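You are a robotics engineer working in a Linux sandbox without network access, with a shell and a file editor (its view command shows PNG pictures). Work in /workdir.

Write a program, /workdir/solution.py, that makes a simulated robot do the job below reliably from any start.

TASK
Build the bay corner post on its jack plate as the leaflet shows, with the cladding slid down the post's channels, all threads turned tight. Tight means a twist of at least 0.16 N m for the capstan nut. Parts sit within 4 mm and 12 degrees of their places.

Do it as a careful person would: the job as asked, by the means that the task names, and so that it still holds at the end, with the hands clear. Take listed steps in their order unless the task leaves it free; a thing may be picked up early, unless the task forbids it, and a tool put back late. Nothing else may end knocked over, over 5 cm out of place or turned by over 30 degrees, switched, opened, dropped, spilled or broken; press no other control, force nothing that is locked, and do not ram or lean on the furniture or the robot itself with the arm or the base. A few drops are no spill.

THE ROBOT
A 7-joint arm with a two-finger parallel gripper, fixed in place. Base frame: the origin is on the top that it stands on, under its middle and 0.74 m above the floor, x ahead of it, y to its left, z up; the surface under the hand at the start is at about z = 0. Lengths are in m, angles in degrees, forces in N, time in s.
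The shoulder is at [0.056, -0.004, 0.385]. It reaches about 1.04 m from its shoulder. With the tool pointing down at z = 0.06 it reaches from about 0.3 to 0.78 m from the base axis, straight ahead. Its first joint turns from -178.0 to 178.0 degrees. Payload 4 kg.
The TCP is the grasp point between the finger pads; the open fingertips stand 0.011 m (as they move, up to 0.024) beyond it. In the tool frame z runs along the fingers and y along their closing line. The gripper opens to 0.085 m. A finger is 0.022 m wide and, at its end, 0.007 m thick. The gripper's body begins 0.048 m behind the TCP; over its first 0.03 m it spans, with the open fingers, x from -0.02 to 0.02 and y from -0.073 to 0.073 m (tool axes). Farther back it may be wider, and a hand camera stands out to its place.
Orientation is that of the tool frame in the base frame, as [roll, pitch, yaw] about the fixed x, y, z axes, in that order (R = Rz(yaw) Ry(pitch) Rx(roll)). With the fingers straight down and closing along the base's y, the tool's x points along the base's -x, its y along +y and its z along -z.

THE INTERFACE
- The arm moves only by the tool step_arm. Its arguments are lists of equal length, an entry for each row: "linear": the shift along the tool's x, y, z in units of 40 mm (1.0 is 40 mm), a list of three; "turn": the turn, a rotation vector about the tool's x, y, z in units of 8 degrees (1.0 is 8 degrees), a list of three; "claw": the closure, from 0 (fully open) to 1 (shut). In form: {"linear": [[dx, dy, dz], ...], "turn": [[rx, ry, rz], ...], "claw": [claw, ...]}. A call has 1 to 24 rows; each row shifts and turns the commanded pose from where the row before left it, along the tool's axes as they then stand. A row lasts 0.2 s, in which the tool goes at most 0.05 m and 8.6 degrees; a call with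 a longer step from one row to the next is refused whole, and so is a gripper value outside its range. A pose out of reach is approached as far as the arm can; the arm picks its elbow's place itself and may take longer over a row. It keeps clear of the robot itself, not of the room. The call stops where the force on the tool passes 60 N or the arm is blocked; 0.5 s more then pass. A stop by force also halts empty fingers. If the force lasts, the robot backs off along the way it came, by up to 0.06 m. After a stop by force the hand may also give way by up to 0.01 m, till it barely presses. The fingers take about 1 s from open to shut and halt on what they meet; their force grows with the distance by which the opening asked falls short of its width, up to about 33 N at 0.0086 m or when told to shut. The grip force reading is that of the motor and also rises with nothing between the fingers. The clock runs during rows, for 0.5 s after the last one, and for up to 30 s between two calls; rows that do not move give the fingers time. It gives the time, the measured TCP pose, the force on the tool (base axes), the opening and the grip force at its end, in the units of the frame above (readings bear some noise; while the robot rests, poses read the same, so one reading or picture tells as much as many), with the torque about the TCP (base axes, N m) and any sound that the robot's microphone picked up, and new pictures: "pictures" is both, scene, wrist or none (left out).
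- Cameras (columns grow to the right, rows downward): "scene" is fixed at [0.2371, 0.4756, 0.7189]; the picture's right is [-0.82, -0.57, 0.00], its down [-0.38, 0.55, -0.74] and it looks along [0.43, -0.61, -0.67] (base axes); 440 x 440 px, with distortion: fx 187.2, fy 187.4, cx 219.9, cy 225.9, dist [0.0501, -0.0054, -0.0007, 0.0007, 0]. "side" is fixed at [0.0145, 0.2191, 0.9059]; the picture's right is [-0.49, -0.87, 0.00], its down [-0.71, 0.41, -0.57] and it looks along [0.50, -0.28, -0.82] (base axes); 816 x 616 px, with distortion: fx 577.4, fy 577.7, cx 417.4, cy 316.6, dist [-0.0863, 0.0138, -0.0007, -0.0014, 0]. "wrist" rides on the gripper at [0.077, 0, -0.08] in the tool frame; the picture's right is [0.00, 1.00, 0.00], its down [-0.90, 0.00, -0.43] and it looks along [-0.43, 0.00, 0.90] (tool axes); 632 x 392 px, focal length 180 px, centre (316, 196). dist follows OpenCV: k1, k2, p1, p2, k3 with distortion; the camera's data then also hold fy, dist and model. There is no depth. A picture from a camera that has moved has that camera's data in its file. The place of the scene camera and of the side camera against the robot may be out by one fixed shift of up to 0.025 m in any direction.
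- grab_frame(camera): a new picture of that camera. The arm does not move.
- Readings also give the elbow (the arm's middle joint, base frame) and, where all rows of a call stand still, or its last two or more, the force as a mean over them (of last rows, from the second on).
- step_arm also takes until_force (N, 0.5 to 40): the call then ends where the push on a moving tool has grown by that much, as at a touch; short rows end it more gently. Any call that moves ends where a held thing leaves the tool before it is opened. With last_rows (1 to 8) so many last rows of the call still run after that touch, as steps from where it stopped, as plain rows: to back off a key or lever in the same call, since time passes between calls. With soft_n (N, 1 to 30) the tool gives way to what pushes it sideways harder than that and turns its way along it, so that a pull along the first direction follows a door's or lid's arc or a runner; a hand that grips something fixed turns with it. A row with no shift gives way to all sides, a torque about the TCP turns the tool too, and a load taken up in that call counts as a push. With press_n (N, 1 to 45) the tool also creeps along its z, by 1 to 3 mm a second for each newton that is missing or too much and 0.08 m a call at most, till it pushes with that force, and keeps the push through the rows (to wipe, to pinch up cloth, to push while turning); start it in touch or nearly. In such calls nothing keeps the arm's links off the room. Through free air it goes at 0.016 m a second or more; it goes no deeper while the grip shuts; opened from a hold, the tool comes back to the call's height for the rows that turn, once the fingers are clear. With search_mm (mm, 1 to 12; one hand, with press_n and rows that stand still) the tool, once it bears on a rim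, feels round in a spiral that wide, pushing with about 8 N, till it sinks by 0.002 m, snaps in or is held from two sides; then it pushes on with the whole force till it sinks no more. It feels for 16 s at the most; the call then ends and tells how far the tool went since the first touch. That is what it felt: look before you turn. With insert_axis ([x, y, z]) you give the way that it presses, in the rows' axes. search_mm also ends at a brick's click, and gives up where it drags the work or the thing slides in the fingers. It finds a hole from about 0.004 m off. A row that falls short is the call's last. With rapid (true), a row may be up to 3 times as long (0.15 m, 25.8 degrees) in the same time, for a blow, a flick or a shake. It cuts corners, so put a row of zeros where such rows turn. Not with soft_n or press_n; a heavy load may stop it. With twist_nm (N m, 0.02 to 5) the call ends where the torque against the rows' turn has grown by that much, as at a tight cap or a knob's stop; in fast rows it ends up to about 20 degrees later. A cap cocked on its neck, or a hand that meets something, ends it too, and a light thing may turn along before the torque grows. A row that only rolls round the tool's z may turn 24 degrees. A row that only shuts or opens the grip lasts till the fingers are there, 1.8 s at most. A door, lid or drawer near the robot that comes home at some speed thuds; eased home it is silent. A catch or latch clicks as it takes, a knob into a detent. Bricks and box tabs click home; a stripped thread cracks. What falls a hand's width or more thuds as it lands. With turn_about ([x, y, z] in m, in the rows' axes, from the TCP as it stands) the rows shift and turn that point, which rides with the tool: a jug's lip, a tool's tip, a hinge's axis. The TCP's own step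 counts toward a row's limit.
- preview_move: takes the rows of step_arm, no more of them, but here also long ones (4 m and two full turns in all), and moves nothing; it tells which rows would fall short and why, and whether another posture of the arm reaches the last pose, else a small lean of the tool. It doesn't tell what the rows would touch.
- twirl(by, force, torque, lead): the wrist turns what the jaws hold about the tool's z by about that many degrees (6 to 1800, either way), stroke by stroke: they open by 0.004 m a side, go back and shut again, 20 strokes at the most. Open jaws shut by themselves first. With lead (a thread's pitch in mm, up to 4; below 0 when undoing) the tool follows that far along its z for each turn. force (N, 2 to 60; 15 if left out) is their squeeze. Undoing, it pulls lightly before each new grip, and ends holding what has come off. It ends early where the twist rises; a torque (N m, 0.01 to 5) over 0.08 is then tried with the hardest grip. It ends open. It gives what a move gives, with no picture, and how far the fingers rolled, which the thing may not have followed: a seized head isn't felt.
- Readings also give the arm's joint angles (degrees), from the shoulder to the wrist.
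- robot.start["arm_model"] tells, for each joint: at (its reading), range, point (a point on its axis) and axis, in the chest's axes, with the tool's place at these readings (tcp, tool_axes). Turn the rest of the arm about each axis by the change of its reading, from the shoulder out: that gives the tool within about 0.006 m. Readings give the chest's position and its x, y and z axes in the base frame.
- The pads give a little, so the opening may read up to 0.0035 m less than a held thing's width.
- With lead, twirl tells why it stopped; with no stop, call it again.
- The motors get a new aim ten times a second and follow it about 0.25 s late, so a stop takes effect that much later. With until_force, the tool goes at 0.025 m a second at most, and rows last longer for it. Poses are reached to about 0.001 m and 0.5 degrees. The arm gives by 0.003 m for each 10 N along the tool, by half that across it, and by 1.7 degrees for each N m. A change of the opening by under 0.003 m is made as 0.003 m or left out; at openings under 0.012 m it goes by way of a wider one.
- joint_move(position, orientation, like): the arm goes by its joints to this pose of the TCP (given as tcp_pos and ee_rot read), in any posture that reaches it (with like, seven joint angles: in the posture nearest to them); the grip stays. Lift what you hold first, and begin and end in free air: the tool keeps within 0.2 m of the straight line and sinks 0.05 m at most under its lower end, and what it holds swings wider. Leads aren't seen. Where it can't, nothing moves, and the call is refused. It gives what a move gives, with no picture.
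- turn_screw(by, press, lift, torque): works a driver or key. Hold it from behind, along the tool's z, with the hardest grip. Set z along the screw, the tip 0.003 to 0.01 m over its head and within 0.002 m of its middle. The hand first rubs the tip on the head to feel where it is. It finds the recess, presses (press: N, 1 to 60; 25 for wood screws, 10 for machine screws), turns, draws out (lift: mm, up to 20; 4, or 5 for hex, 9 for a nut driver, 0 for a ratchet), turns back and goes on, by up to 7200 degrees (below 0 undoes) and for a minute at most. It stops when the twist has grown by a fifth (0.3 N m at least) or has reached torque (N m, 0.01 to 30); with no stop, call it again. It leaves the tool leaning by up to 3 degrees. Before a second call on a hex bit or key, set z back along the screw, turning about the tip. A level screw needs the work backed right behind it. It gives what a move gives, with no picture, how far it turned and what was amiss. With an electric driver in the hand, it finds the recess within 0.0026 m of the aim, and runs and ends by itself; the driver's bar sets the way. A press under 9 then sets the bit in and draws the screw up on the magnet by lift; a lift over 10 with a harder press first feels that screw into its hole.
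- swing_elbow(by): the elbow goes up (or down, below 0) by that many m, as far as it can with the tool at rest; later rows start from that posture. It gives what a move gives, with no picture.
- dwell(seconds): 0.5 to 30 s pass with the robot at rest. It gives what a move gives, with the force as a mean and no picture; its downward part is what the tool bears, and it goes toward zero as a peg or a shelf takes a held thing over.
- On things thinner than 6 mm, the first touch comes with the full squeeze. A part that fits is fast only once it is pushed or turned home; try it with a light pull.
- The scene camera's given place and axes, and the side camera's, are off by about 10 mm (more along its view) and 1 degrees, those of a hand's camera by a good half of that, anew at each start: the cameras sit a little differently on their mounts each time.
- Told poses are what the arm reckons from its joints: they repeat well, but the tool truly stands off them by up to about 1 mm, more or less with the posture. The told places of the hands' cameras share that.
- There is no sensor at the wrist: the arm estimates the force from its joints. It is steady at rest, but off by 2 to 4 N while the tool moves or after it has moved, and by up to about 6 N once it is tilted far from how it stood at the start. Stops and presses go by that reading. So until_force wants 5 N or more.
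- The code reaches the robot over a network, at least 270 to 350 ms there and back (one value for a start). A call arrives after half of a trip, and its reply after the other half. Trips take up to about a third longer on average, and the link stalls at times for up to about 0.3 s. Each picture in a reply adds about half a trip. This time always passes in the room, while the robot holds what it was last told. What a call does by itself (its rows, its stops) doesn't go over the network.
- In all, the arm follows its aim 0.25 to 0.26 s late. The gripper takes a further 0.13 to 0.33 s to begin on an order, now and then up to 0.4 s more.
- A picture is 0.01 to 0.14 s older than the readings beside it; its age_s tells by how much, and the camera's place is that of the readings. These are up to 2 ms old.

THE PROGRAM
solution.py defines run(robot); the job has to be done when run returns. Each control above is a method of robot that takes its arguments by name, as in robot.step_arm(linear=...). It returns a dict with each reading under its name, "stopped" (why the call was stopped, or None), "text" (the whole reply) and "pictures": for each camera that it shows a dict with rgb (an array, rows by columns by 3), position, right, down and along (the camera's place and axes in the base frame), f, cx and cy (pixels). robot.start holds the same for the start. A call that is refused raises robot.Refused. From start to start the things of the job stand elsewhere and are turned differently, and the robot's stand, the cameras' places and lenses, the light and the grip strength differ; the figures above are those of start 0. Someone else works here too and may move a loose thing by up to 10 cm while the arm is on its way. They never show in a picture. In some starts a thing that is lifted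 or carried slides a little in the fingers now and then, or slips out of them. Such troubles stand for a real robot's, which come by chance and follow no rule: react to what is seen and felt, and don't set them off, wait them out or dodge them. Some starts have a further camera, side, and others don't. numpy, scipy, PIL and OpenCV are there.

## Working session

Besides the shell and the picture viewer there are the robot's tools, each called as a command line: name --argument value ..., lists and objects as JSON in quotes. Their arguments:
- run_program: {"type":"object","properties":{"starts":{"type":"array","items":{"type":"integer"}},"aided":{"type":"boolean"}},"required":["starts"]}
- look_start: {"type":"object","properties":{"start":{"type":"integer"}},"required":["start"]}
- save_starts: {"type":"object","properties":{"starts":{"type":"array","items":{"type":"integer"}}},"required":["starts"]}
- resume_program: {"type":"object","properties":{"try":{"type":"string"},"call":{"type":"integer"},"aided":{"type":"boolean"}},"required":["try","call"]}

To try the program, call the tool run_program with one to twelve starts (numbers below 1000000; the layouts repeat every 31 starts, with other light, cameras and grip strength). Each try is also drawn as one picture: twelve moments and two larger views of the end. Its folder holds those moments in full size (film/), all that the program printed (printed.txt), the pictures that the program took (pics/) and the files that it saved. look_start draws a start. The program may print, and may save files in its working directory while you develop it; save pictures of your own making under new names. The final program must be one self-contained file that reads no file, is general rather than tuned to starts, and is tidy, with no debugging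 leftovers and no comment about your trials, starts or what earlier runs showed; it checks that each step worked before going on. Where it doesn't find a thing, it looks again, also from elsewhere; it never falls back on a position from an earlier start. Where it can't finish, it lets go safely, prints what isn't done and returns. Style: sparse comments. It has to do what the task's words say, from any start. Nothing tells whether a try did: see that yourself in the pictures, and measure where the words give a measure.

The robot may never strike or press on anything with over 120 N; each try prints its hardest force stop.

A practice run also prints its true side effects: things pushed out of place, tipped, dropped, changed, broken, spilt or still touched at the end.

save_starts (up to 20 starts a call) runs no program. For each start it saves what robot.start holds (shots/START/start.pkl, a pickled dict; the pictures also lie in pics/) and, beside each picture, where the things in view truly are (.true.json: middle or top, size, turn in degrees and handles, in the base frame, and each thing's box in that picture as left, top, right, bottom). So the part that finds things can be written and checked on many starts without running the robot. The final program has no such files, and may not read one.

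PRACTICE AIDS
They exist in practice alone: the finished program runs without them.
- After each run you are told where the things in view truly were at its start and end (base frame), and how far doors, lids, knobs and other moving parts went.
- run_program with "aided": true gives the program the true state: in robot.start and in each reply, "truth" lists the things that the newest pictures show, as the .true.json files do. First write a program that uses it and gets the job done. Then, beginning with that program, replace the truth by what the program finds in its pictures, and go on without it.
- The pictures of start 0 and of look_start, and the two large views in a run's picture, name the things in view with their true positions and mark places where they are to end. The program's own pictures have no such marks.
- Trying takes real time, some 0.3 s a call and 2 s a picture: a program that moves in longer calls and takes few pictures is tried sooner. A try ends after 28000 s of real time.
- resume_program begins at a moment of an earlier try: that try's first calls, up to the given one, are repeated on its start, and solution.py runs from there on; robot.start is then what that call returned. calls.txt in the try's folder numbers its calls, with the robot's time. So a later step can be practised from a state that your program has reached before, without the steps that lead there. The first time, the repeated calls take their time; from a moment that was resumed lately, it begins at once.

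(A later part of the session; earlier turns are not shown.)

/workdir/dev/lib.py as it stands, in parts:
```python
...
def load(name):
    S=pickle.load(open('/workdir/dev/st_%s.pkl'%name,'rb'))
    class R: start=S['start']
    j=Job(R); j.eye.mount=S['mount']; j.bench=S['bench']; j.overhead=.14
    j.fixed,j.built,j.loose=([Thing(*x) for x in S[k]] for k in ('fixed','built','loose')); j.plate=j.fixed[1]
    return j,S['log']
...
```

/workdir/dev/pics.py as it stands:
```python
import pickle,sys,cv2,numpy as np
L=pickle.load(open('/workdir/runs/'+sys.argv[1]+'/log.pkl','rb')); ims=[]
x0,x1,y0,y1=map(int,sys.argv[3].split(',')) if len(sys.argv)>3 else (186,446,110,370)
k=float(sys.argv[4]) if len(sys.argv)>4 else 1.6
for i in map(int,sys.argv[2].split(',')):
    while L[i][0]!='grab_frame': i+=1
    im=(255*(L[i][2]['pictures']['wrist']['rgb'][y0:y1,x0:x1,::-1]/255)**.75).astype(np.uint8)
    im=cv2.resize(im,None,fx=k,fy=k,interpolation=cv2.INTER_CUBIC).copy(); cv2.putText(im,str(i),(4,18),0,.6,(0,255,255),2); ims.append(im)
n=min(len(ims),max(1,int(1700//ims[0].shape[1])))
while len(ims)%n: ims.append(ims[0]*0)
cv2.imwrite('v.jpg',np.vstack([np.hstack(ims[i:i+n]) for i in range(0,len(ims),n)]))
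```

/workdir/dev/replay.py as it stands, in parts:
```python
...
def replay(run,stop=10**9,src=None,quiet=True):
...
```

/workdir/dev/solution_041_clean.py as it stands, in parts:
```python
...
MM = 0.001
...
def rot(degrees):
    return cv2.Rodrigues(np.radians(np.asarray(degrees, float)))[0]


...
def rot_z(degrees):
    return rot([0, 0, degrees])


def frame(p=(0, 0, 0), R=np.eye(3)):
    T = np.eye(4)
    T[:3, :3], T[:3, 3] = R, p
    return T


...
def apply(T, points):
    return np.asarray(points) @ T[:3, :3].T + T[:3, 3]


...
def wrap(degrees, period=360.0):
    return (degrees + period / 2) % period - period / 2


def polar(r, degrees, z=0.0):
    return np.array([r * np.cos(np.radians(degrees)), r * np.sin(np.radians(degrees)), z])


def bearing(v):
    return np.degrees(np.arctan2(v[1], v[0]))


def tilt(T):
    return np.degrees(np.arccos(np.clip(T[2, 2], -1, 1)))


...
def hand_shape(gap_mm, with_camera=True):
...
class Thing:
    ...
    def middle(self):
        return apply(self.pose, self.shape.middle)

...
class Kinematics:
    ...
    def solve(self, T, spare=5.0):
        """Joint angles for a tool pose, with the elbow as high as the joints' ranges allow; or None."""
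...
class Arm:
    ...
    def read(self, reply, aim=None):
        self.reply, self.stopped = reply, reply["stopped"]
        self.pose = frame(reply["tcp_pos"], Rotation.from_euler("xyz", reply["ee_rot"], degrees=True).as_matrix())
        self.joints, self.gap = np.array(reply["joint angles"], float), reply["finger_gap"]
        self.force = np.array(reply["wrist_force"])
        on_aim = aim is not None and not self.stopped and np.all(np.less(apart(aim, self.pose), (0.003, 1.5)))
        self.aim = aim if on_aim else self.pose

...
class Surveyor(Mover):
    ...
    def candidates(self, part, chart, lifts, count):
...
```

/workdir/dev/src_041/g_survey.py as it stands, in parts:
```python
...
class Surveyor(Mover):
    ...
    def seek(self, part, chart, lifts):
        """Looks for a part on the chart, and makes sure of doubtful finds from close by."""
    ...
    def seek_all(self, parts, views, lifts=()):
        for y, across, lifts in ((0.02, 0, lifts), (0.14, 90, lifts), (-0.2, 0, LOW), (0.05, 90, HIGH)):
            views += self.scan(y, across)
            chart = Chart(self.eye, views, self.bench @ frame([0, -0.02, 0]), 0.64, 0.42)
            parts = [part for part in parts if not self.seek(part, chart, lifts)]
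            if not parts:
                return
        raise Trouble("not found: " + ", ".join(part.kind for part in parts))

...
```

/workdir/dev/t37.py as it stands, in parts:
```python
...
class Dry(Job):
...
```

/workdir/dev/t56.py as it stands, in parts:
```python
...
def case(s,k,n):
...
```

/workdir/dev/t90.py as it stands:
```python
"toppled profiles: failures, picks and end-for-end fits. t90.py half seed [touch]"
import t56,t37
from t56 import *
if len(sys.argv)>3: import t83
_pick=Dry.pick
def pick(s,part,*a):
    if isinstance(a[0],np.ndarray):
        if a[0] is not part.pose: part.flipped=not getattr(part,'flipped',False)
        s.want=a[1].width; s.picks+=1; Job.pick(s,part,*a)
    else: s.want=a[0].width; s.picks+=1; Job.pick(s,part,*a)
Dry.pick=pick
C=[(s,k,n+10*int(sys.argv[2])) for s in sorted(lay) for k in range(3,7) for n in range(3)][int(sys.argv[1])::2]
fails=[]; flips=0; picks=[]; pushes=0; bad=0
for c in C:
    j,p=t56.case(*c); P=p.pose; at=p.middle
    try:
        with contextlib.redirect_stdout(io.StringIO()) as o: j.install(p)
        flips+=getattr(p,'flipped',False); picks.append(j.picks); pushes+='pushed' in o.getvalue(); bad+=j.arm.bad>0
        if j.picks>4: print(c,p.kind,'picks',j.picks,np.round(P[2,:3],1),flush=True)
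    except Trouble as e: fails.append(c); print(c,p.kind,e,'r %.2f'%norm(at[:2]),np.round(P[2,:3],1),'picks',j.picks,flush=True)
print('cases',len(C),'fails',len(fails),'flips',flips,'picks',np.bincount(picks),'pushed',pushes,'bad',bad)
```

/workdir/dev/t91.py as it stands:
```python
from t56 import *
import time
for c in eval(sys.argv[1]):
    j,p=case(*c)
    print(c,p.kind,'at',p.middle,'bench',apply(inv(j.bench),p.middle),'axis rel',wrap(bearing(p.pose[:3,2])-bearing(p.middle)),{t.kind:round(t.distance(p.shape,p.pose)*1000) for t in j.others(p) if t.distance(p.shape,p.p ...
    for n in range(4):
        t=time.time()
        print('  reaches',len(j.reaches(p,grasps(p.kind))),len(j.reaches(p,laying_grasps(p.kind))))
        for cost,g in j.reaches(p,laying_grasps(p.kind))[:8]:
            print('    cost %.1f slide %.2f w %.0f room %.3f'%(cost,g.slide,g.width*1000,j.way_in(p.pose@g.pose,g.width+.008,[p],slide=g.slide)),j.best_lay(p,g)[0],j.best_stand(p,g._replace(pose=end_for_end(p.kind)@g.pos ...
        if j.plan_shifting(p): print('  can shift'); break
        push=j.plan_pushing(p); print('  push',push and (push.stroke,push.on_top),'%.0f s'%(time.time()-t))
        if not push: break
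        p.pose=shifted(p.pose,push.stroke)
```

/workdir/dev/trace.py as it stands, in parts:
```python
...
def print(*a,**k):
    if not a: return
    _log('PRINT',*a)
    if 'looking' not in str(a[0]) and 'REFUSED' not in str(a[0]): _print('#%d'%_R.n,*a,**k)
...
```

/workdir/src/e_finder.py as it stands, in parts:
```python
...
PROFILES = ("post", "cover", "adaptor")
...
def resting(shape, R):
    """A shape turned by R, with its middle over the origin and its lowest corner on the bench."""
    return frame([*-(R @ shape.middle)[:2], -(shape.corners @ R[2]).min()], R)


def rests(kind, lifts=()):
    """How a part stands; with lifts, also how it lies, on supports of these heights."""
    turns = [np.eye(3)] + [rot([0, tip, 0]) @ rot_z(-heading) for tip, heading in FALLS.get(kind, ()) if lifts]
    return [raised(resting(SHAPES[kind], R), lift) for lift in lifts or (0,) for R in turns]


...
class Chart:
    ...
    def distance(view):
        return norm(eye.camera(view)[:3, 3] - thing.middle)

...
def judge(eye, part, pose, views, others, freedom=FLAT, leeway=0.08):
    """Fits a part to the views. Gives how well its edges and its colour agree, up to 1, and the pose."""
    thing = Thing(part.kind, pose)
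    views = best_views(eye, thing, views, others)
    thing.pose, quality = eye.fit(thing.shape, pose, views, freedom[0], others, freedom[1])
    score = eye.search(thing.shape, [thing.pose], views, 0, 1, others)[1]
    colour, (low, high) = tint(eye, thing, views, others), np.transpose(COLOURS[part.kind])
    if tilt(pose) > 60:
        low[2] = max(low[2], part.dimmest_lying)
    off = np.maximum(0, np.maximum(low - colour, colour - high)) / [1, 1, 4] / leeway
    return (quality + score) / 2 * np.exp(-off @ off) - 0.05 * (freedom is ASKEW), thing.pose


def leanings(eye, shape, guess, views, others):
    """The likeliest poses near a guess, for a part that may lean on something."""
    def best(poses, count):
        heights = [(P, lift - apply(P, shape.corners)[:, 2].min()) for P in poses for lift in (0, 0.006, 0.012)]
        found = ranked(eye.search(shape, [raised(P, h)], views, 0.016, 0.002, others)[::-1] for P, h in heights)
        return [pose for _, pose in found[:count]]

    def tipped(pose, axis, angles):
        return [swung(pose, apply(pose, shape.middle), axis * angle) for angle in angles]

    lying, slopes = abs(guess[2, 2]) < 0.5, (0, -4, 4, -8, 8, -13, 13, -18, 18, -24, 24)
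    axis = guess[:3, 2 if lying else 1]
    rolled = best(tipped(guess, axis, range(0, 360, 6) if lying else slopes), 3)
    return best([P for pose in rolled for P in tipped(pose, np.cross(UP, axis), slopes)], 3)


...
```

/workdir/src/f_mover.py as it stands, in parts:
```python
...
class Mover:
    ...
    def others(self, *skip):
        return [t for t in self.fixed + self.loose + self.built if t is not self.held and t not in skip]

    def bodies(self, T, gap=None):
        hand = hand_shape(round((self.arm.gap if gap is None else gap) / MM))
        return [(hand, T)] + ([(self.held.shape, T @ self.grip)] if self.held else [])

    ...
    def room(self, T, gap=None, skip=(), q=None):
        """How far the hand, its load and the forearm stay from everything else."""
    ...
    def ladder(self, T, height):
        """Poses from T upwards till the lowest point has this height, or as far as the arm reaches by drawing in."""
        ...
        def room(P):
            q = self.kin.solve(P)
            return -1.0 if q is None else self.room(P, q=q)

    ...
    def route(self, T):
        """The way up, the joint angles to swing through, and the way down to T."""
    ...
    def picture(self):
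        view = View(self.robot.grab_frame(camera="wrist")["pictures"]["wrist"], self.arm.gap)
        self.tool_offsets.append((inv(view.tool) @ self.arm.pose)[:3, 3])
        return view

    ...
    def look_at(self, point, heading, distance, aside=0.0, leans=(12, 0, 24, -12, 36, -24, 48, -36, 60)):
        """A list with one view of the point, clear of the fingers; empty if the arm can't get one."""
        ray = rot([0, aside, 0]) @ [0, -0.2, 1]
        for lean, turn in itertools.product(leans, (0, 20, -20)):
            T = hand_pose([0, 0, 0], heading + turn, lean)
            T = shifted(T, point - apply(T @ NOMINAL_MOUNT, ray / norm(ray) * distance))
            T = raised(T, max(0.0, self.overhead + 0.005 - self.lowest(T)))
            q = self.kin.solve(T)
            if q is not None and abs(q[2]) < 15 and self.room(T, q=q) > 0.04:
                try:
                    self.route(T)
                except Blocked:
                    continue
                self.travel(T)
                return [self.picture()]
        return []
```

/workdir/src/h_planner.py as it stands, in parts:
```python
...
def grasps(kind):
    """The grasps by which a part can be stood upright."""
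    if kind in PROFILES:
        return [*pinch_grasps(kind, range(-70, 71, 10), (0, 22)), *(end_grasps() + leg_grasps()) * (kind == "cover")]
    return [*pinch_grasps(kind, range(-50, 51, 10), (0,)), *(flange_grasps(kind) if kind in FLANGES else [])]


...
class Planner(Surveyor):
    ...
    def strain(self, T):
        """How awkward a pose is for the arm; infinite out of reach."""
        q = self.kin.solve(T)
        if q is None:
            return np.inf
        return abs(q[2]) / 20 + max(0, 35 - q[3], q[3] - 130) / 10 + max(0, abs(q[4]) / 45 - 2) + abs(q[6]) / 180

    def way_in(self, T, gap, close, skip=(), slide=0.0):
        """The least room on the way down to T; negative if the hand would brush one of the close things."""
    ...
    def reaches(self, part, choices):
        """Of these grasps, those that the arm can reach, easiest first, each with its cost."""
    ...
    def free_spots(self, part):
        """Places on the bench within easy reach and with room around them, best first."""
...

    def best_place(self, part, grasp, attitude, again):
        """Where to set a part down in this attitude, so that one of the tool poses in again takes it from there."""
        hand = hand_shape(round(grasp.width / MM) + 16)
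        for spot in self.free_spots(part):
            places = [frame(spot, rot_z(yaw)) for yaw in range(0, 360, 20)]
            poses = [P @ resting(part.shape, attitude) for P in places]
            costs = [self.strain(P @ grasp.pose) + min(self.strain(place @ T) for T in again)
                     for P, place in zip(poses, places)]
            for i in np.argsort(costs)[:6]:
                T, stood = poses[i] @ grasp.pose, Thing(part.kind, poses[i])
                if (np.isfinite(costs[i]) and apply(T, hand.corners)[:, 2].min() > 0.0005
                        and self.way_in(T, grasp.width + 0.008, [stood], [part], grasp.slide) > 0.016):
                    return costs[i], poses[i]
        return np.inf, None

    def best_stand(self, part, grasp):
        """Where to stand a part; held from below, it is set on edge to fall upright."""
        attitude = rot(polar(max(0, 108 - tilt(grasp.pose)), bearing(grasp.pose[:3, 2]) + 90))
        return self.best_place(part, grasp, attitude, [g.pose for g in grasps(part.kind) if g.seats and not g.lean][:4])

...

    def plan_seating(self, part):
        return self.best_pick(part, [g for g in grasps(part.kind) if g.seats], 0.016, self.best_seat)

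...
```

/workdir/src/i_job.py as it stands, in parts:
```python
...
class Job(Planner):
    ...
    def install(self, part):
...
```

```bash
cd /workdir; for s in 1 4 6 11 14 28; do echo == $s; grep "CHAOS\|PRINT\|RAISED" runs/042_start$s/dbg.txt | cut -c1-150; done; echo; tail -32 runs/042_start14/dbg.txt | grep -v "^ \|^Trace" | cut -c1-220; grep -n "" runs/042_start14/dbg.txt | sed -n '/CHAOS end post/,$p' | head -20 | cut -c1-220
```

```text
== 1
PRINT the post slipped out of the fingers
CHAOS lay post (79.0, 0.054, 0.0) up [-1.  0.  0.]
#87 stand RAISED Lost('the post was not set down upright')
PRINT the post was not set down upright
CHAOS laid [-0.35  0.82  0.84] turn 0
CHAOS end post 0 ERR [-0.4 -0.8  0. ] tilt 0/0
PRINT the cover slipped out of the fingers
CHAOS lay cover (69.0, 0.01, 0.0) up [-1. -0.  0.]
#185 stand RAISED Lost('the cover was not set down upright')
PRINT the cover was not set down upright
CHAOS laid [0.82 0.67 0.04] turn 0
#230 stand RAISED Lost('the cover was not set down upright')
PRINT the cover was not set down upright
CHAOS end cover 1 ERR [-0.7  0.2  0. ] tilt 0/0
PRINT the adaptor slipped out of the fingers
CHAOS lay adaptor (89.0, 0.054, 0.0) up [ 1. -0.  0.]
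#339 stand RAISED Lost('the adaptor was not set down upright')
PRINT the adaptor was not set down upright
CHAOS laid [0.17 0.98 0.15] turn 0
CHAOS end adaptor 0 ERR [-1.4  0.9  0. ] tilt 0/0
PRINT The post is built.
== 4
PRINT the post slipped out of the fingers
CHAOS lay post (70.0, 0.054, 0.0) up [-1.  0.  0.]
#94 stand RAISED Lost('the post was not set down upright')
PRINT the post was not set down upright
CHAOS laid [ 0.9  -0.72  0.26] turn 0
#119 pick RAISED Lost('the post has moved')
PRINT the post has moved
CHAOS end post 1 ERR [ 0.3  0.  -0. ] tilt 0/0
PRINT the cover slipped out of the fingers
#343 refind RAISED Trouble('not found: cover')
PRINT Stopped: not found: cover. Not fitted: nut, washer, foot, post, cover, adaptor, adaptor, head
== 6
PRINT the post slipped out of the fingers
CHAOS lay post (89.0, 0.054, 0.0) up [-1. -0. -0.]
#93 stand RAISED Lost('the post was not set down upright')
PRINT the post was not set down upright
CHAOS laid [-1.08 -0.59  0.48] turn 0
CHAOS end post 0 ERR [ 0.4 -0.9  0. ] tilt 0/0
PRINT the cover slipped out of the fingers
PRINT the adaptor slipped out of the fingers
CHAOS lay adaptor (79.0, 0.054, 0.0) up [ 1. -0.  0.]
#240 stand RAISED Lost('the adaptor was not set down upright')
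PRINT the adaptor was not set down upright
CHAOS laid [-0.44  0.44  0.34] turn 0
#281 stand RAISED Lost('the adaptor was not set down upright')
PRINT the adaptor was not set down upright
CHAOS end adaptor 1 ERR [-0.5 -0.6 -0. ] tilt 0/0
PRINT The post is built.
== 11
PRINT the post slipped out of the fingers
CHAOS lay post (104.0, 0.0565, 0.0) up [-0.7 -0.8  0. ]
#92 stand RAISED Lost('the post was not set down upright')
PRINT the post was not set down upright
CHAOS laid [-1.08  1.39 -0.15] turn 177
#123 stand RAISED Lost('the post slipped out of the fingers')
PRINT the post slipped out of the fingers
#159 stand RAISED Lost('the post slipped out of the fingers')
PRINT the post slipped out of the fingers
CHAOS end post 2 ERR [-1.4  0.1  0. ] tilt 0/0
PRINT the cover slipped out of the fingers
PRINT the adaptor slipped out of the fingers
PRINT The post is built.
== 14
PRINT the post slipped out of the fingers
CHAOS lay post (89.0, 0.054, 0.0) up [-1.  0.  0.]
#80 stand RAISED Lost('the post slipped out of the fingers')
PRINT the post slipped out of the fingers
CHAOS laid [12.93 56.66  0.36] turn 82
#116 stand RAISED Lost('the post slipped out of the fingers')
PRINT the post slipped out of the fingers
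CHAOS end post 1 ERR [-0.4 -0.2  0. ] tilt 0/0
PRINT the cover slipped out of the fingers
#176 candidates RAISED AttributeError("'float' object has no attribute 'astype'")
#176 refind RAISED AttributeError("'float' object has no attribute 'astype'")
    _log('PRINT',e); s.recover(e.part,part); return False
== 28
PRINT the post slipped out of the fingers
PRINT the cover slipped out of the fingers
PRINT REFUSED joint_move {'position': [0.14380797850767613, 0.38991357888383776, 0.2650526497753515], 'orientation': [180.0, -12.000000000000004, 69.7
PRINT REFUSED joint_move {'position': [0.14380797850767613, 0.38991357888383776, 0.2650526497753515], 'orientation': [180.0, -12.000000000000004, 69.7
CHAOS lay cover (59.0, 0.01, 0.0) up [-1. -0.  0.]
#117 stand RAISED Lost('the cover was not set down upright')
PRINT the cover was not set down upright
PRINT REFUSED joint_move {'position': [0.13823373868542943, 0.3797940756450081, 0.2650526497753515], 'orientation': [-179.99999999999997, -11.99999999
PRINT REFUSED joint_move {'position': [0.13823373868542943, 0.3797940756450081, 0.2650526497753515], 'orientation': [-179.99999999999997, -11.99999999
CHAOS laid [ 0.4  -1.54  0.27] turn 0
PRINT REFUSED joint_move {'position': [0.1378434234930887, 0.3787216934675819, 0.260074363458149], 'orientation': [-179.99999999999997, -11.9999999999
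PRINT REFUSED joint_move {'position': [0.1378434234930887, 0.3787216934675819, 0.260074363458149], 'orientation': [-179.99999999999997, -11.9999999999
CHAOS end cover 0 ERR [-0.1 -0.1  0. ] tilt 0/0
PRINT the adaptor slipped out of the fingers
CHAOS lay adaptor (89.0, 0.054, 0.0) up [ 1. -0.  0.]
#223 stand RAISED Lost('the adaptor was not set down upright')
PRINT the adaptor was not set down upright
CHAOS laid [ 1.31 -0.26  0.07] turn 0
CHAOS end adaptor 0 ERR [-0.4  0.9  0. ] tilt 0/0
PRINT The post is built.

AttributeError: 'float' object has no attribute 'astype'

44:CHAOS end post 1 ERR [-0.4 -0.2  0. ] tilt 0/0
45:#156 plan_shifting cover lean 0 w 64 play 16 goal [-491.43  112.89    0.  ] tilt [0. 0.] yaw -34.99
46:#165 pick cover t 512 z 101.0 F [-0.2, -0.7, 4.3] gap 64.3 stop 
47:PRINT the cover slipped out of the fingers
48:#176 candidates RAISED AttributeError("'float' object has no attribute 'astype'")
49:#176 refind RAISED AttributeError("'float' object has no attribute 'astype'")
50:Traceback (most recent call last):
51:  File "solution.py", line 1985, in _try
52:    try: f()
53:         ~^^
54:  File "solution.py", line 2002, in topple
55:    s.arm.open_to(s.width+0.02); s.arm.follow([s.arm.aim]*3); s.arm.follow([raised(s.arm.aim,.02),raised(s.arm.aim,.04)]); s.arm.open_to(0); s.check_move()
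56:                                                                                                                                             ~~~~~~~~~~~~^^
57:  File "solution.py", line 1053, in check_move
58:    raise Lost(part, "slipped out of the fingers")
59:<run_path>.Lost: the cover slipped out of the fingers
60:
61:During handling of the above exception, another exception occurred:
62:
63:Traceback (most recent call last):
```

```bash
cd /workdir; sed -n '/CHAOS end post/,$p' runs/042_start4/dbg.txt | cut -c1-200 | head -70
```

```text
CHAOS end post 1 ERR [ 0.3  0.  -0. ] tilt 0/0
#169 plan_shifting cover lean 0 w 64 play 16 goal [  77.36 -251.61    0.  ] tilt [0. 0.] yaw 54.98
#179 pick cover t 600 z 100.8 F [0.5, 0.7, -0.8] gap 64.4 stop 
PRINT the cover slipped out of the fingers
#199 confirm   washer False m0.24 0.20 ERR [ 0.1  0.2 -0.4] tilt 0/0
#199 candidates cover (0, 0.008) [0.39 0.39 0.28 0.25] [ -30.69 -186.85   38.04] tilt [56.97  6.13] yaw -86.48
#207 candidates cover (0, 0.008) [0.35 0.34 0.27 0.26] [ -31.97 -189.77   38.21] tilt [56.76  7.83] yaw -114.40
#207 candidates cover (0.018, 0.03, 0.045) [0.31 0.25 0.17 0.14] [  78.61 -174.91   46.72] tilt [-56.84  -7.23] yaw 97.24
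#207 inspect cover 0.36 [ -28.62 -188.4    46.9 ] tilt [56.62  7.22] yaw -171.77 ERR [ 0.7  0.3 -1.2] tilt 95/84
#215 candidates cover (0, 0.008) [0.15 0.15 0.14 0.14] [128.2  150.75   7.75] tilt [-0.01 -0.  ] yaw 26.22
#215 candidates cover (0.018, 0.03, 0.045) [0.12 0.11 0.09 0.09] [141.11 218.14  82.6 ] tilt [-56.58   9.04] yaw 16.70
#215 inspect cover 0.16 [135.01 148.59  -0.61] tilt [-0.18 -0.36] yaw 31.25 ERR [ 156.2 -313.4   16.4] tilt 0/84
#215 candidates cover (0.018, 0.03, 0.045) [0.36 0.25 0.23 0.23] [  81.5  -174.12   34.44] tilt [-56.1   -7.37] yaw 97.39
#223 candidates cover (0, 0.008) [0.33 0.32 0.28 0.25] [ -30.53 -188.24   45.54] tilt [56.9   6.71] yaw 162.00
#223 candidates cover (0.018, 0.03, 0.045) [0.27 0.21 0.16 0.15] [  82.51 -174.34   36.28] tilt [-56.11  -7.1 ] yaw 97.13
#223 inspect cover 0.34 [ -28.31 -187.98   47.75] tilt [56.61  6.87] yaw -171.16 ERR [ 0.6  0.1 -0.8] tilt 96/84
#231 candidates cover (0, 0.008) [0.15 0.15 0.15 0.14] [129.91  75.75   0.03] tilt [-0.    0.01] yaw -133.97
#231 candidates cover (0.018, 0.03, 0.045) [0.11 0.1  0.09 0.09] [117.36 205.87  55.7 ] tilt [-57.29   0.71] yaw -161.49
#231 inspect cover 0.22 [132.36  72.7   -0.1 ] tilt [-0.14  0.21] yaw -131.81 ERR [  95.4 -247.    16.9] tilt 0/84
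#239 candidates washer (0, 0.008) [0.3  0.29 0.14 0.  ] [226.1  -69.37   7.39] tilt [ 0. -0.] yaw 134.98
#247 candidates washer (0, 0.008) [0.3  0.26 0.24 0.2 ] [229.78 -64.69   7.31] tilt [0. 0.] yaw 134.98
#247 candidates washer (0.018, 0.03, 0.045) [0.1  0.02 0.02] [ 313.2  -100.68   17.3 ] tilt [ 0. -0.] yaw 134.98
#247 inspect washer 0.30 [229.78 -64.69   7.31] tilt [0. 0.] yaw 134.98 ERR [-111.3 -247.7    7.3] tilt 0/0
#256 candidates washer (0, 0.008) [0.29 0.21 0.19 0.14] [ -25.25 -159.66   -0.72] tilt [-0.  0.] yaw 134.98
#256 candidates washer (0.018, 0.03, 0.045) [0.21 0.13 0.13] [ -12.37 -196.24   17.31] tilt [-0.  0.] yaw 134.98
#256 inspect washer 0.29 [ -25.25 -159.66   -0.72] tilt [-0.  0.] yaw 134.98 ERR [ 1.8 -0.2 -0.7] tilt 0/0
#256 candidates washer (0.018, 0.03, 0.045) [0. 0. 0. 0.] [253.27 -72.1   44.36] tilt [0. 0.] yaw 134.98
#266 candidates cover (0, 0.008) [0.42 0.39 0.24 0.24] [ -30.62 -186.78   37.97] tilt [56.96  6.19] yaw -74.81
#275 candidates cover (0, 0.008) [0.35 0.33 0.28 0.26] [ -31.98 -190.04   38.22] tilt [56.73  8.02] yaw -96.34
#275 candidates cover (0.018, 0.03, 0.045) [0.31 0.23 0.16 0.13] [  78.79 -175.18   48.54] tilt [-56.85  -7.16] yaw 97.17
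#275 inspect cover 0.35 [ -28.47 -188.48   47.24] tilt [56.59  7.17] yaw -171.54 ERR [ 0.6  0.3 -1.2] tilt 95/84
#275 candidates washer (0, 0.008) [0.31 0.19 0.17 0.01] [233.93 -73.33   7.32] tilt [-0. -0.] yaw 0.00
#283 candidates washer (0, 0.008) [0.32 0.31 0.29 0.22] [229.38 -66.2   -0.75] tilt [-0.  0.] yaw 134.98
#283 candidates washer (0.018, 0.03, 0.045) [0.09 0.04 0.01] [ 311.91 -102.47   17.25] tilt [-0. -0.] yaw 134.98
#283 inspect washer 0.46 [234.57 -66.9   11.51] tilt [ 11.24 -12.13] yaw 134.98 ERR [-117.4 -249.5   11.3] tilt 17/0
#294 candidates cover (0, 0.008) [0.42 0.39 0.24 0.24] [ -30.62 -186.78   37.97] tilt [56.96  6.19] yaw -74.81
#303 candidates cover (0, 0.008) [0.34 0.34 0.17 0.17] [ -31.86 -189.96   38.34] tilt [56.74  7.99] yaw -87.19
#303 candidates cover (0.018, 0.03, 0.045) [0.34 0.22 0.16 0.13] [  80.6  -174.58   36.67] tilt [-56.56  -7.14] yaw 97.20
#303 inspect cover 0.36 [ -28.1  -188.27   47.5 ] tilt [56.57  7.16] yaw -171.18 ERR [ 0.5 -0.  -1.2] tilt 96/84
#315 candidates cover (0, 0.008) [0.4  0.4  0.24 0.21] [ -31.08 -186.76   37.78] tilt [56.98  6.03] yaw -112.98
#323 candidates cover (0, 0.008) [0.34 0.32 0.18 0.17] [ -32.06 -189.92   38.15] tilt [56.74  7.94] yaw -89.43
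#323 candidates cover (0.018, 0.03, 0.045) [0.28 0.21 0.17 0.17] [  82.4  -174.89   36.52] tilt [-56.15  -6.72] yaw 96.64
#323 inspect cover 0.35 [ -28.49 -188.23   46.95] tilt [56.59  7.13] yaw -170.22 ERR [ 0.7  0.2 -1.5] tilt 95/84
#334 candidates cover (0.018, 0.03, 0.045) [0.4  0.27 0.25 0.22] [  80.36 -174.17   36.49] tilt [-56.56  -7.19] yaw 97.22
#343 candidates cover (0, 0.008) [0.36 0.29 0.27 0.17] [ -30.36 -188.51   45.41] tilt [56.88  6.92] yaw 124.78
#343 candidates cover (0.018, 0.03, 0.045) [0.34 0.2  0.14 0.14] [  80.53 -174.86   36.54] tilt [-56.58  -7.03] yaw 97.08
#343 inspect cover 0.36 [ -30.36 -188.51   45.41] tilt [56.88  6.92] yaw 124.78 ERR [1.2 1.3 2.2] tilt 90/84
#343 refind RAISED Trouble('not found: cover')
PRINT Stopped: not found: cover. Not fitted: nut, washer, foot, post, cover, adaptor, adaptor, head
```

```bash
cd /workdir; python3 dev/pics.py 042_start4 200,202,204,206 186,446,80,340 1.6; cp v.jpg dev/v1.jpg; rm v.jpg; python3 - <<'E'
import pickle
L=pickle.load(open('/workdir/runs/042_start14/log.pkl','rb'))
for i in range(165,len(L)):
    k,kw,o=L[i]
    print(i,k,o if isinstance(o,str) else (o.get('tcp_pos'),o.get('ee_rot'),o.get('joint angles'),o.get('stopped')))
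E
```

```text
165 step_arm ([0.6926, -0.1425, 0.101], [-180.0, -0.1, -38.6], [-12.5, 63.8, 0.7, 56.8, -0.7, 59.3, -25.4], None)
166 step_arm ([0.6929, -0.1429, 0.2469], [-179.9, -0.1, -38.6], [-12.4, 54.4, 1.1, 49.0, -0.9, 76.5, -25.3], None)
167 step_arm ([0.5688, 0.1193, 0.2596], [179.9, -0.2, -14.7], [10.4, 36.4, -4.6, 83.3, 3.3, 60.3, -30.4], None)
168 step_arm ([0.3326, 0.2214, 0.251], [-179.9, 0.0, 10.1], [27.8, 19.0, -13.8, 117.0, 6.2, 44.7, -35.3], None)
169 step_arm ([0.3321, 0.2212, 0.1357], [180.0, 0.1, 10.1], [32.0, 34.0, -9.4, 124.0, 13.5, 23.0, -42.2], None)
170 step_arm ([0.3326, 0.2217, 0.1362], [154.2, -23.3, 15.7], [91.6, 45.6, 33.4, 126.8, 28.8, 22.0, -82.7], None)
171 step_arm ([0.3326, 0.2213, 0.1359], [154.2, -23.2, 15.7], [91.5, 45.6, 33.4, 126.9, 28.8, 22.0, -82.7], None)
172 step_arm ([0.3326, 0.2212, 0.1358], [154.2, -23.2, 15.7], [91.5, 45.6, 33.4, 126.9, 28.8, 22.0, -82.7], None)
173 step_arm ([0.3324, 0.2217, 0.1761], [154.4, -23.2, 15.7], [91.9, 38.5, 33.7, 126.3, 29.0, 28.6, -79.6], None)
174 step_arm ([0.3324, 0.2217, 0.1756], [154.2, -23.2, 15.7], [92.0, 38.6, 33.7, 126.3, 28.9, 28.7, -79.7], None)
175 step_arm ([0.3324, 0.2217, 0.1756], [154.2, -23.2, 15.7], [92.0, 38.6, 33.7, 126.3, 28.9, 28.7, -79.7], None)
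176 step_arm ([0.3324, 0.2217, 0.1756], [154.3, -23.2, 15.7], [92.0, 38.6, 33.7, 126.3, 28.9, 28.7, -79.7], None)
```

View /workdir/dev/v1.jpg

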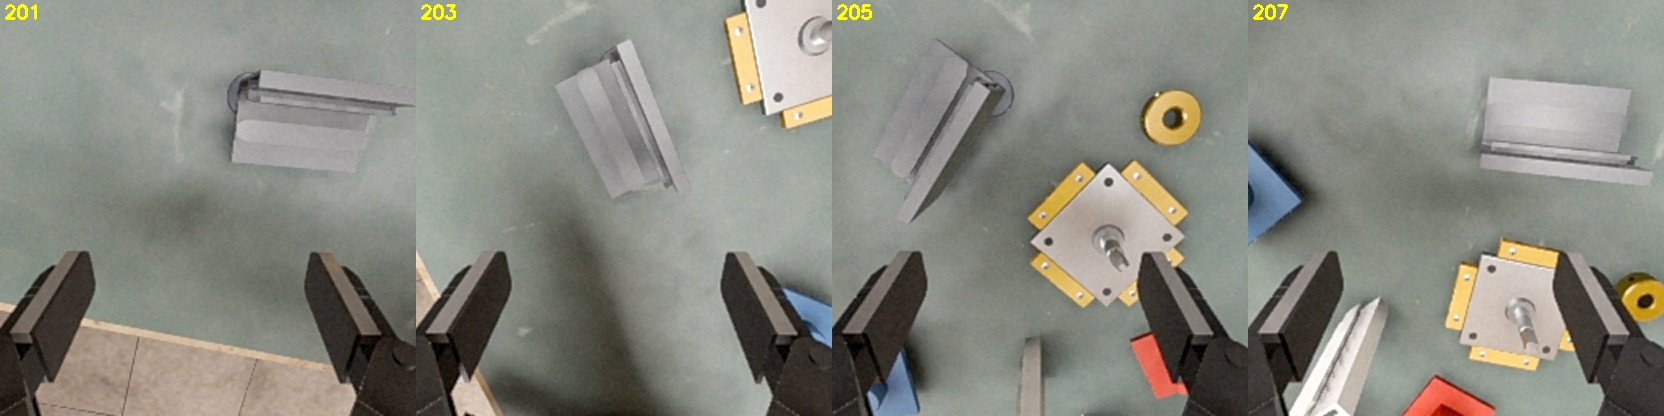

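```bash
cd /workdir/dev; cat > t92.py <<'E'
from replay import *
import numpy as np
np.set_printoptions(precision=2,suppress=True)
ns,j,log=replay('042_start4',207)
g=ns; V=[g['View'](log[i][2]['pictures']['wrist'],.085) for i in (201,203,205,207)]
cover=g['Thing']('cover'); others=j.others()
ch=g['Chart'](j.eye,V,g['frame']([.395,.206,0]),.11,.11)
m,pose=j.candidates(cover,ch,g['LOW'],2)[0]
for P in g['leanings'](j.eye,cover.shape,pose,V,others):
    m,Q=g['judge'](j.eye,cover,P,V,others,g['ASKEW']); m2,_=g['judge'](j.eye,cover,P,V,others,g['ASKEW'],leeway=99)
    print(m,m2,g['tint'](j.eye,g['Thing']('cover',Q),V,others))
print([(p.kind,p.dimmest_lying) for p in j.loose if p.kind=='adaptor'])
E
cat > t93.py <<'E'
from replay import *
import numpy as np
np.set_printoptions(precision=3,suppress=True)
ns,j,log=replay('042_start14',176); g=ns
T=j.arm.aim
print('solve',j.kin.solve(T),'ladder',len(j.ladder(T,.3)),'room',j.room(T),j.room(T,q=j.arm.joints),[t.kind for t in j.loose])
c=g['Thing']('cover',T@j.grip); print(c.distance(*j.bodies(T)[0]))
print('without the cover:',len(j.others()))
P=g['hand_pose']([.45,0,.3],0)
try: print(len(j.route(P)[0]))
except Exception as e: print(e)
j.loose.append(c)
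try: print(len(j.route(P)[0]))
except Exception as e: print(e)
E
export OMP_NUM_THREADS=1; python3 t92.py > o0.txt 2>&1 & python3 t93.py > o1.txt 2>&1; wait; tail -5 o0.txt; tail -6 o1.txt
```

```text
0.3502982973236501 0.5434951003554418 [0.06 0.06 0.1 ]
0.35029829732365303 0.5434951003554461 [0.06 0.06 0.1 ]
0.35029829732364987 0.5434951003554415 [0.06 0.06 0.1 ]
[('adaptor', np.float64(-0.14071626663208048)), ('adaptor', np.float64(-0.14071626663208048))]
AttributeError: 'float' object has no attribute 'astype'
solve [  67.88   35.11    0.    125.37   54.17   42.39 -105.97] ladder 9 room 0.01244160727319199 -0.142175955788932 ['foot', 'head', 'nut', 'washer', 'adaptor', 'adaptor', 'post']
0.009102690446893005
without the cover: 10
there is no free way for the arm
there is no free way for the arm
```

```bash
cd /workdir; python3 - <<'E'
def sub(f,a,b):
    s=open(f).read(); assert s.count(a)==1,(f,a,s.count(a)); open(f,'w').write(s.replace(a,b))
e='src/e_finder.py'; g='src/g_survey.py'
sub(e,'''        low[2] = max(low[2], part.dimmest_lying)
''','''        # Lying, a part turns a broad face to the light.
        low[2], high[2] = max(low[2], part.dimmest_lying), high[2] + 0.7
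''')
sub(g,'''            parts = [part for part in parts if not self.seek(part, chart, lifts)]
''','''            parts = [part for part in parts if not (views and self.seek(part, chart, lifts))]
''')
E
cd dev; cat > t94.py <<'E'
from replay import *
import numpy as np,sys
np.set_printoptions(precision=2,suppress=True)
run,stop,kind=sys.argv[1],int(sys.argv[2]),sys.argv[3]
ns,j,log=replay(run,stop); g=ns
p=[t for t in j.loose if t.kind==kind and g['tilt'](t.pose)>45][0]
print('at',p.middle,'r',g['norm'](p.middle[:2]),'axis rel',g['wrap'](g['bearing'](p.pose[:3,2])-g['bearing'](p.middle)),{t.kind:round(t.distance(p.shape,p.pose)*1000) for t in j.others(p) if t.distance(p.shape,p.pose)<.15})
for c,gr in j.reaches(p,g['grasps'](kind))[:14]:
    T=p.pose@gr.pose
    print('cost %.1f lean %d w %.0f room %.3f stand %s q %s'%(c,gr.lean,gr.width*1000,j.way_in(T,gr.width+.008,[p],slide=gr.slide),j.best_stand(p,gr)[0],j.kin.solve(T)))
E
grep -n "plan_shifting\|refind" ../runs/042_start1/dbg.txt | sed -n 5,10p | cut -c1-170;  grep -n "plan_shifting\|refind" ../runs/042_start6/dbg.txt | tail -7 | cut -c1-170
```

```text
41:#129 plan_shifting cover lean 10 w 10 play 16 goal [-378.86 -240.13    0.  ] tilt [0. 0.] yaw 95.07
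49:#163 refind cover [-444.31 -194.3    37.72] tilt [-33.61  46.41] yaw 36.60
64:#211 refind cover [-424.36 -220.73   37.54] tilt [-55.23 -15.25] yaw 103.57
66:#211 plan_shifting cover lean 70 w 10 play 16 goal [-467.94 -185.83   37.5 ] tilt [-14.76 -55.36] yaw -104.93
83:#256 refind cover [-467.55 -185.21   37.44] tilt [-14.69 -55.38] yaw 14.05
84:#256 plan_shifting cover lean 19 w 10 play 16 goal [-473.33 -233.9     0.  ] tilt [0. 0.] yaw -164.93
47:#183 refind cover [ -54.8  -189.99    0.13] tilt [-0.12 -0.05] yaw -28.23
48:#183 plan_shifting adaptor lean 0 w 15 play 16 goal [ 177.2  -129.88    0.  ] tilt [0. 0.] yaw 74.95
54:#221 refind adaptor [ 231.96 -163.31  -20.63] tilt [57.01 -5.72] yaw -157.83
65:#259 refind adaptor [216.91 -54.67 -20.25] tilt [-32.76 -47.01] yaw -168.18
67:#259 plan_shifting adaptor lean 70 w 54 play 16 goal [180.71 -44.38 -20.6 ] tilt [  4.94 -57.08] yaw 158.39
77:#299 refind adaptor [180.8  -44.71 -20.33] tilt [  4.97 -57.08] yaw -142.76
78:#299 plan_shifting adaptor lean 59 w 54 play 8 goal [ 159.39 -117.39    0.  ] tilt [0. 0.] yaw 34.95
```

```bash
cd /workdir/dev; export OMP_NUM_THREADS=1; python3 t94.py 042_start1 211 cover > o0.txt 2>&1 & python3 t94.py 042_start6 259 adaptor > o1.txt 2>&1; wait; tail -15 o0.txt; tail -15 o1.txt
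```

```text
at [ 0.25 -0.29  0.03] r 0.38003085160817346 axis rel -70.79346457330398 {'stand': 115}
cost 5.0 lean 19 w 10 room -0.200 stand 1.0255418744243041 q [-83.17  74.5    0.    75.53 -31.08  85.12 -17.36]
cost 5.0 lean 29 w 10 room -0.169 stand 1.0290074716698423 q [-81.14  67.14   0.    84.49 -29.77  73.7  -17.97]
cost 5.0 lean 39 w 10 room -0.131 stand 1.1096169187013054 q [-78.36  60.42  -0.    92.96 -28.66  62.08 -19.58]
cost 5.1 lean 49 w 10 room -0.087 stand 1.1397011548877303 q [-74.7   54.49   0.   100.92 -27.33  50.21 -22.53]
cost 5.1 lean 59 w 10 room -0.038 stand 1.061898282373661 q [-70.02  49.61  -0.   108.25 -24.93  38.12 -27.76]
cost 5.7 lean 30 w 10 room -0.221 stand 1.1306624028550494 q [-84.47  75.83   0.    70.92 -29.92  88.29 -18.45]
cost 5.7 lean 40 w 10 room -0.190 stand 1.128814212365808 q [-82.56  68.33  -0.    80.34 -28.32  76.63 -18.82]
cost 5.7 lean 20 w 10 room -0.244 stand 1.1154285679945934 q [-85.77  83.49  -0.    61.19 -32.1   99.91 -19.12]
cost 5.7 lean 50 w 10 room -0.152 stand 1.1405208237993611 q [-79.95  61.48   0.    89.23 -26.96  64.79 -20.23]
cost 5.8 lean 60 w 10 room -0.108 stand 1.137896314848102 q [-76.52  55.44  -0.    97.57 -25.41  52.7  -22.98]
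cost 5.8 lean 70 w 10 room -0.059 stand 1.0670310366866802 q [-72.14  50.43  -0.   105.31 -22.86  40.4  -27.92]
cost 5.8 lean 59 w 10 room -0.038 stand 0.4437416225480396 q [-70.02  49.61  -0.   108.25 -24.93  38.12 152.24]
cost 5.8 lean 49 w 10 room -0.087 stand 0.24528359293908014 q [-74.7   54.49   0.   100.92 -27.33  50.21 157.47]
cost 5.8 lean 39 w 10 room -0.131 stand 0.2417824864674627 q [-78.36  60.42  -0.    92.96 -28.66  62.08 160.42]
at [0.34 0.18 0.01] r 0.3798178049589781 axis rel 72.087355433093 {'plate': 67, 'head': 47, 'nut': 93, 'adaptor': 99, 'post': 39, 'cover': 119}
cost 5.0 lean 29 w 54 room -0.039 stand 0.9105053270304944 q [62.37 70.12  0.   91.8  31.21 64.98 12.13]
cost 5.0 lean 39 w 54 room -0.026 stand 1.0129030179329082 q [ 59.41  63.76   0.   100.42  31.78  52.83  12.92]
cost 5.0 lean 49 w 54 room -0.018 stand 1.084077367157486 q [ 55.48  58.31  -0.   108.47  32.87  40.39  14.39]
cost 5.0 lean 59 w 54 room -0.018 stand 1.016481551628548 q [ 50.39  54.04  -0.   115.8   34.28  27.63  16.89]
cost 5.7 lean 40 w 54 room -0.039 stand 1.0404125288644812 q [63.88 70.92 -0.   87.98 29.32 67.84 13.31]
cost 5.7 lean 50 w 54 room -0.027 stand 1.0436773009905143 q [61.13 64.45 -0.   96.93 29.43 55.5  14.14]
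cost 5.7 lean 60 w 54 room -0.018 stand 1.1576590209282833 q [ 57.47  58.88   0.   105.31  29.9   42.86  15.78]
cost 5.7 lean 70 w 54 room -0.018 stand 1.099111174392125 q [ 52.74  54.47   0.   113.01  30.39  29.87  18.71]
cost 5.8 lean 59 w 54 room -0.012 stand inf q [  50.39   54.04   -0.    115.8    34.28   27.63 -163.11]
cost 5.9 lean 49 w 54 room -0.020 stand inf q [  55.48   58.31   -0.    108.47   32.87   40.39 -165.61]
cost 5.9 lean 39 w 54 room -0.026 stand 0.5970113382186901 q [  59.41   63.76    0.    100.42   31.78   52.83 -167.08]
cost 5.9 lean 29 w 54 room -0.039 stand 0.573972139703745 q [  62.37   70.12    0.     91.8    31.21   64.98 -167.87]
cost 5.9 lean 19 w 54 room -0.041 stand 0.5950037291776881 q [  64.51   77.19   -0.     82.66   31.23   76.89 -168.09]
cost 6.5 lean 70 w 54 room -0.016 stand 0.7158451040623796 q [  52.74   54.47    0.    113.01   30.39   29.87 -161.29]
```

```bash
cd /workdir; python3 - <<'E'
s=open('src/h_planner.py').read()
a=s.index('    def best_place('); b=s.index('    def plan_seating(')
s=s[:a]+'''    def places(self, part, grasp, attitude, again):
        """Costs and poses for setting a part down in this attitude, where the arm reaches a tool pose in again."""
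        hand = hand_shape(round(grasp.width / MM) + 16)
        for spot in self.free_spots(part):
            places = [frame(spot, rot_z(yaw)) for yaw in range(0, 360, 20)]
            poses = [P @ resting(part.shape, attitude) for P in places]
            costs = [self.strain(P @ grasp.pose) + min(self.strain(place @ T) for T in again)
                     for P, place in zip(poses, places)]
            for i in np.argsort(costs)[:9]:
                T, stood = poses[i] @ grasp.pose, Thing(part.kind, poses[i])
                if (np.isfinite(costs[i]) and apply(T, hand.corners)[:, 2].min() > 0.0005
                        and self.way_in(T, grasp.width + 0.008, [stood], [part], grasp.slide) > 0.016):
                    yield costs[i], poses[i]

    def best_stand(self, part, grasp):
        """Where to stand a part; held from below, it is set on edge to fall upright."""
        attitude = rot(polar(max(0, 108 - tilt(grasp.pose)), bearing(grasp.pose[:3, 2]) + 90))
        again = [g.pose for g in grasps(part.kind) if g.seats and g.lean == 0][:4]
        return next(self.places(part, grasp, attitude, again), (np.inf, None))

    def best_lay(self, part, grasp):
        """Where to lay a profile: with the side up by which it is held, or if by a slanting wall, as it lies."""
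        def free(T, g):
            return np.isfinite(self.strain(T)) and self.way_in(T, g.width + 0.016, [], [part], g.slide) > 0.008

        rest = resting(part.shape, rot([0, 90, 0]) @ rot_z(-bearing(-part.pose[2] if grasp.slide else grasp.pose[:, 2])))
        again = sorted((g for g in grasps(part.kind) if g.slide or not grasp.slide), key=lambda g: tilt(rest @ g.pose))
        for cost, pose in self.places(part, grasp, rest[:3, :3], [rest @ g.pose for g in again[-4:]]):
            if any(free(pose @ g.pose, g) for g in again[-4:]):
                return cost, pose
        return np.inf, None

'''+s[b:]
s=s.replace('''        rest = resting(part.shape, rot([0, 90, 0]) @ rot_z(-bearing(-part.pose[2] if grasp.slide else grasp.pose[:, 2])))
''','''        down = -part.pose[2, :3] if grasp.slide else grasp.pose[:3, 2]
        rest = resting(part.shape, rot([0, 90, 0]) @ rot_z(-bearing(down)))
''')
open('src/h_planner.py','w').write(s)
E
awk 'length>120' src/*.py; cd dev; export OMP_NUM_THREADS=1; python3 - <<'E'
from lib import *
for k in PROFILES:
    for R in rests(k,(0,))[1:]:
        for sl in (0,1):
            a=sorted((g for g in grasps(k) if g.slide or not sl), key=lambda g: tilt(R@g.pose))[-4:]
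            if a: print(k,np.round(R[2,:3],1),sl,[(round(tilt(R@g.pose)),g.lean,round(g.width*1000),g.slide,round(abs((R@g.pose)[2,1]),1)) for g in a])
E
(python3 t90.py 0 1 > o0.txt 2>&1 & python3 t90.py 1 1 > o1.txt 2>&1; wait); cat o0.txt o1.txt
```

```text
post [-1.  0.  0.] 0 [(160, 70.0, 54, 0.0, np.float64(0.0)), (160, 70.0, 54, 0.0, np.float64(0.0)), (160, 59.0, 54, 0.0, np.float64(0.0)), (160, 59.0, 54, 0.0, np.float64(0.0))]
post [-0.7 -0.7  0. ] 0 [(160, 95.0, 56, 0.0, np.float64(0.0)), (160, 95.0, 56, 0.0, np.float64(0.0)), (160, 84.0, 56, 0.0, np.float64(0.0)), (160, 84.0, 56, 0.0, np.float64(0.0))]
cover [-1.  0.  0.] 0 [(160, 130.0, 10, 0.03, np.float64(0.0)), (160, 130.0, 10, 0.03, np.float64(0.0)), (160, 119.0, 10, 0.03, np.float64(0.0)), (160, 119.0, 10, 0.03, np.float64(0.0))]
cover [-1.  0.  0.] 1 [(160, 130.0, 10, 0.03, np.float64(0.0)), (160, 130.0, 10, 0.03, np.float64(0.0)), (160, 119.0, 10, 0.03, np.float64(0.0)), (160, 119.0, 10, 0.03, np.float64(0.0))]
cover [0.7 0.7 0. ] 0 [(132, 70.0, 64, 0.0, np.float64(0.7)), (132, 70.0, 64, 0.0, np.float64(0.7)), (132, 59.0, 64, 0.0, np.float64(0.7)), (132, 59.0, 64, 0.0, np.float64(0.7))]
cover [0.7 0.7 0. ] 1 [(124, 120, 10, 0.03, np.float64(0.7)), (124, 120, 10, 0.03, np.float64(0.7)), (124, 120, 10, 0.03, np.float64(0.7)), (124, 120, 10, 0.03, np.float64(0.7))]
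cover [-0.7 -0.7  0. ] 0 [(132, 130.0, 10, 0.03, np.float64(0.7)), (132, 130.0, 10, 0.03, np.float64(0.7)), (132, 119.0, 10, 0.03, np.float64(0.7)), (132, 119.0, 10, 0.03, np.float64(0.7))]
cover [-0.7 -0.7  0. ] 1 [(132, 130.0, 10, 0.03, np.float64(0.7)), (132, 130.0, 10, 0.03, np.float64(0.7)), (132, 119.0, 10, 0.03, np.float64(0.7)), (132, 119.0, 10, 0.03, np.float64(0.7))]
adaptor [-1.  0.  0.] 0 [(160, 70.0, 54, 0.0, np.float64(0.0)), (160, 70.0, 54, 0.0, np.float64(0.0)), (160, 59.0, 54, 0.0, np.float64(0.0)), (160, 59.0, 54, 0.0, np.float64(0.0))]
adaptor [-0. -1.  0.] 0 [(160, 70.0, 16, 0.0, np.float64(0.0)), (160, 70.0, 16, 0.0, np.float64(0.0)), (160, 59.0, 16, 0.0, np.float64(0.0)), (160, 59.0, 16, 0.0, np.float64(0.0))]
adaptor [ 1. -0.  0.] 0 [(160, 70.0, 54, 0.0, np.float64(0.0)), (160, 70.0, 54, 0.0, np.float64(0.0)), (160, 59.0, 54, 0.0, np.float64(0.0)), (160, 59.0, 54, 0.0, np.float64(0.0))]
(28, 6, 11) adaptor the adaptor cannot be gripped r 1.06 [-1.  0.  0.] picks 0
cases 186 fails 1 flips 0 picks [  0   3 143  39] pushed 5 bad 1
(29, 4, 10) cover picks 5 [0.7 0.7 0. ]
cases 186 fails 0 flips 0 picks [  0   2 129  54   0   1] pushed 10 bad 1
```

```bash
cd /workdir/dev; export OMP_NUM_THREADS=1; sed -i 's/for n in range(4):/for n in range(2):/' t91.py; python3 t91.py "[(28,6,11)]" > o0.txt 2>&1 &
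cat > t95.py <<'E'
from t56 import *
for c in eval(sys.argv[1]):
    j,p=case(*c); st=Dry.stand
    def stand(s,part,pose):
        print('  from',np.round(part.middle,2),'slide',s.slide,'w',s.width,'to',np.round(apply(pose,part.shape.middle),2),'up',np.round(pose[2,:3],1),'axis rel %.0f'%wrap(bearing(pose[:3,2])-bearing(pose[:3,3])),part.kind); st(s,part,pose)
    Dry.stand=stand
    j.install(p); Dry.stand=st
E
python3 t95.py "[(29,4,10)]"; wait; cat o0.txt | cut -c1-150
```

```text
  from [0.6  0.05 0.06] slide 0.0 w 0.054 to [ 0.37 -0.26  0.06] up [0. 0. 1.] axis rel 35 adaptor
  from [ 0.5  -0.08  0.02] slide 0.0 w 0.033600000000000005 to [ 0.55 -0.21  0.02] up [0. 0. 1.] axis rel 21 head
the cover had to be pushed into the open; looking for it
  from [0.55 0.01 0.01] slide 0.03 w 0.01 to [ 0.44 -0.11  0.01] up [0.7 0.7 0. ] axis rel -93 cover
the cover was not set down upright; looking for it
  from [ 0.44 -0.11  0.01] slide 0.03 w 0.01 to [ 0.44 -0.11  0.06] up [0. 0. 1.] axis rel 15 cover
(28, 6, 11) adaptor at [0.83 0.65 0.01] bench [0.43 0.34 0.01] axis rel -80.22656654655074 {}
  reaches 0 0
  push None 3 s
```

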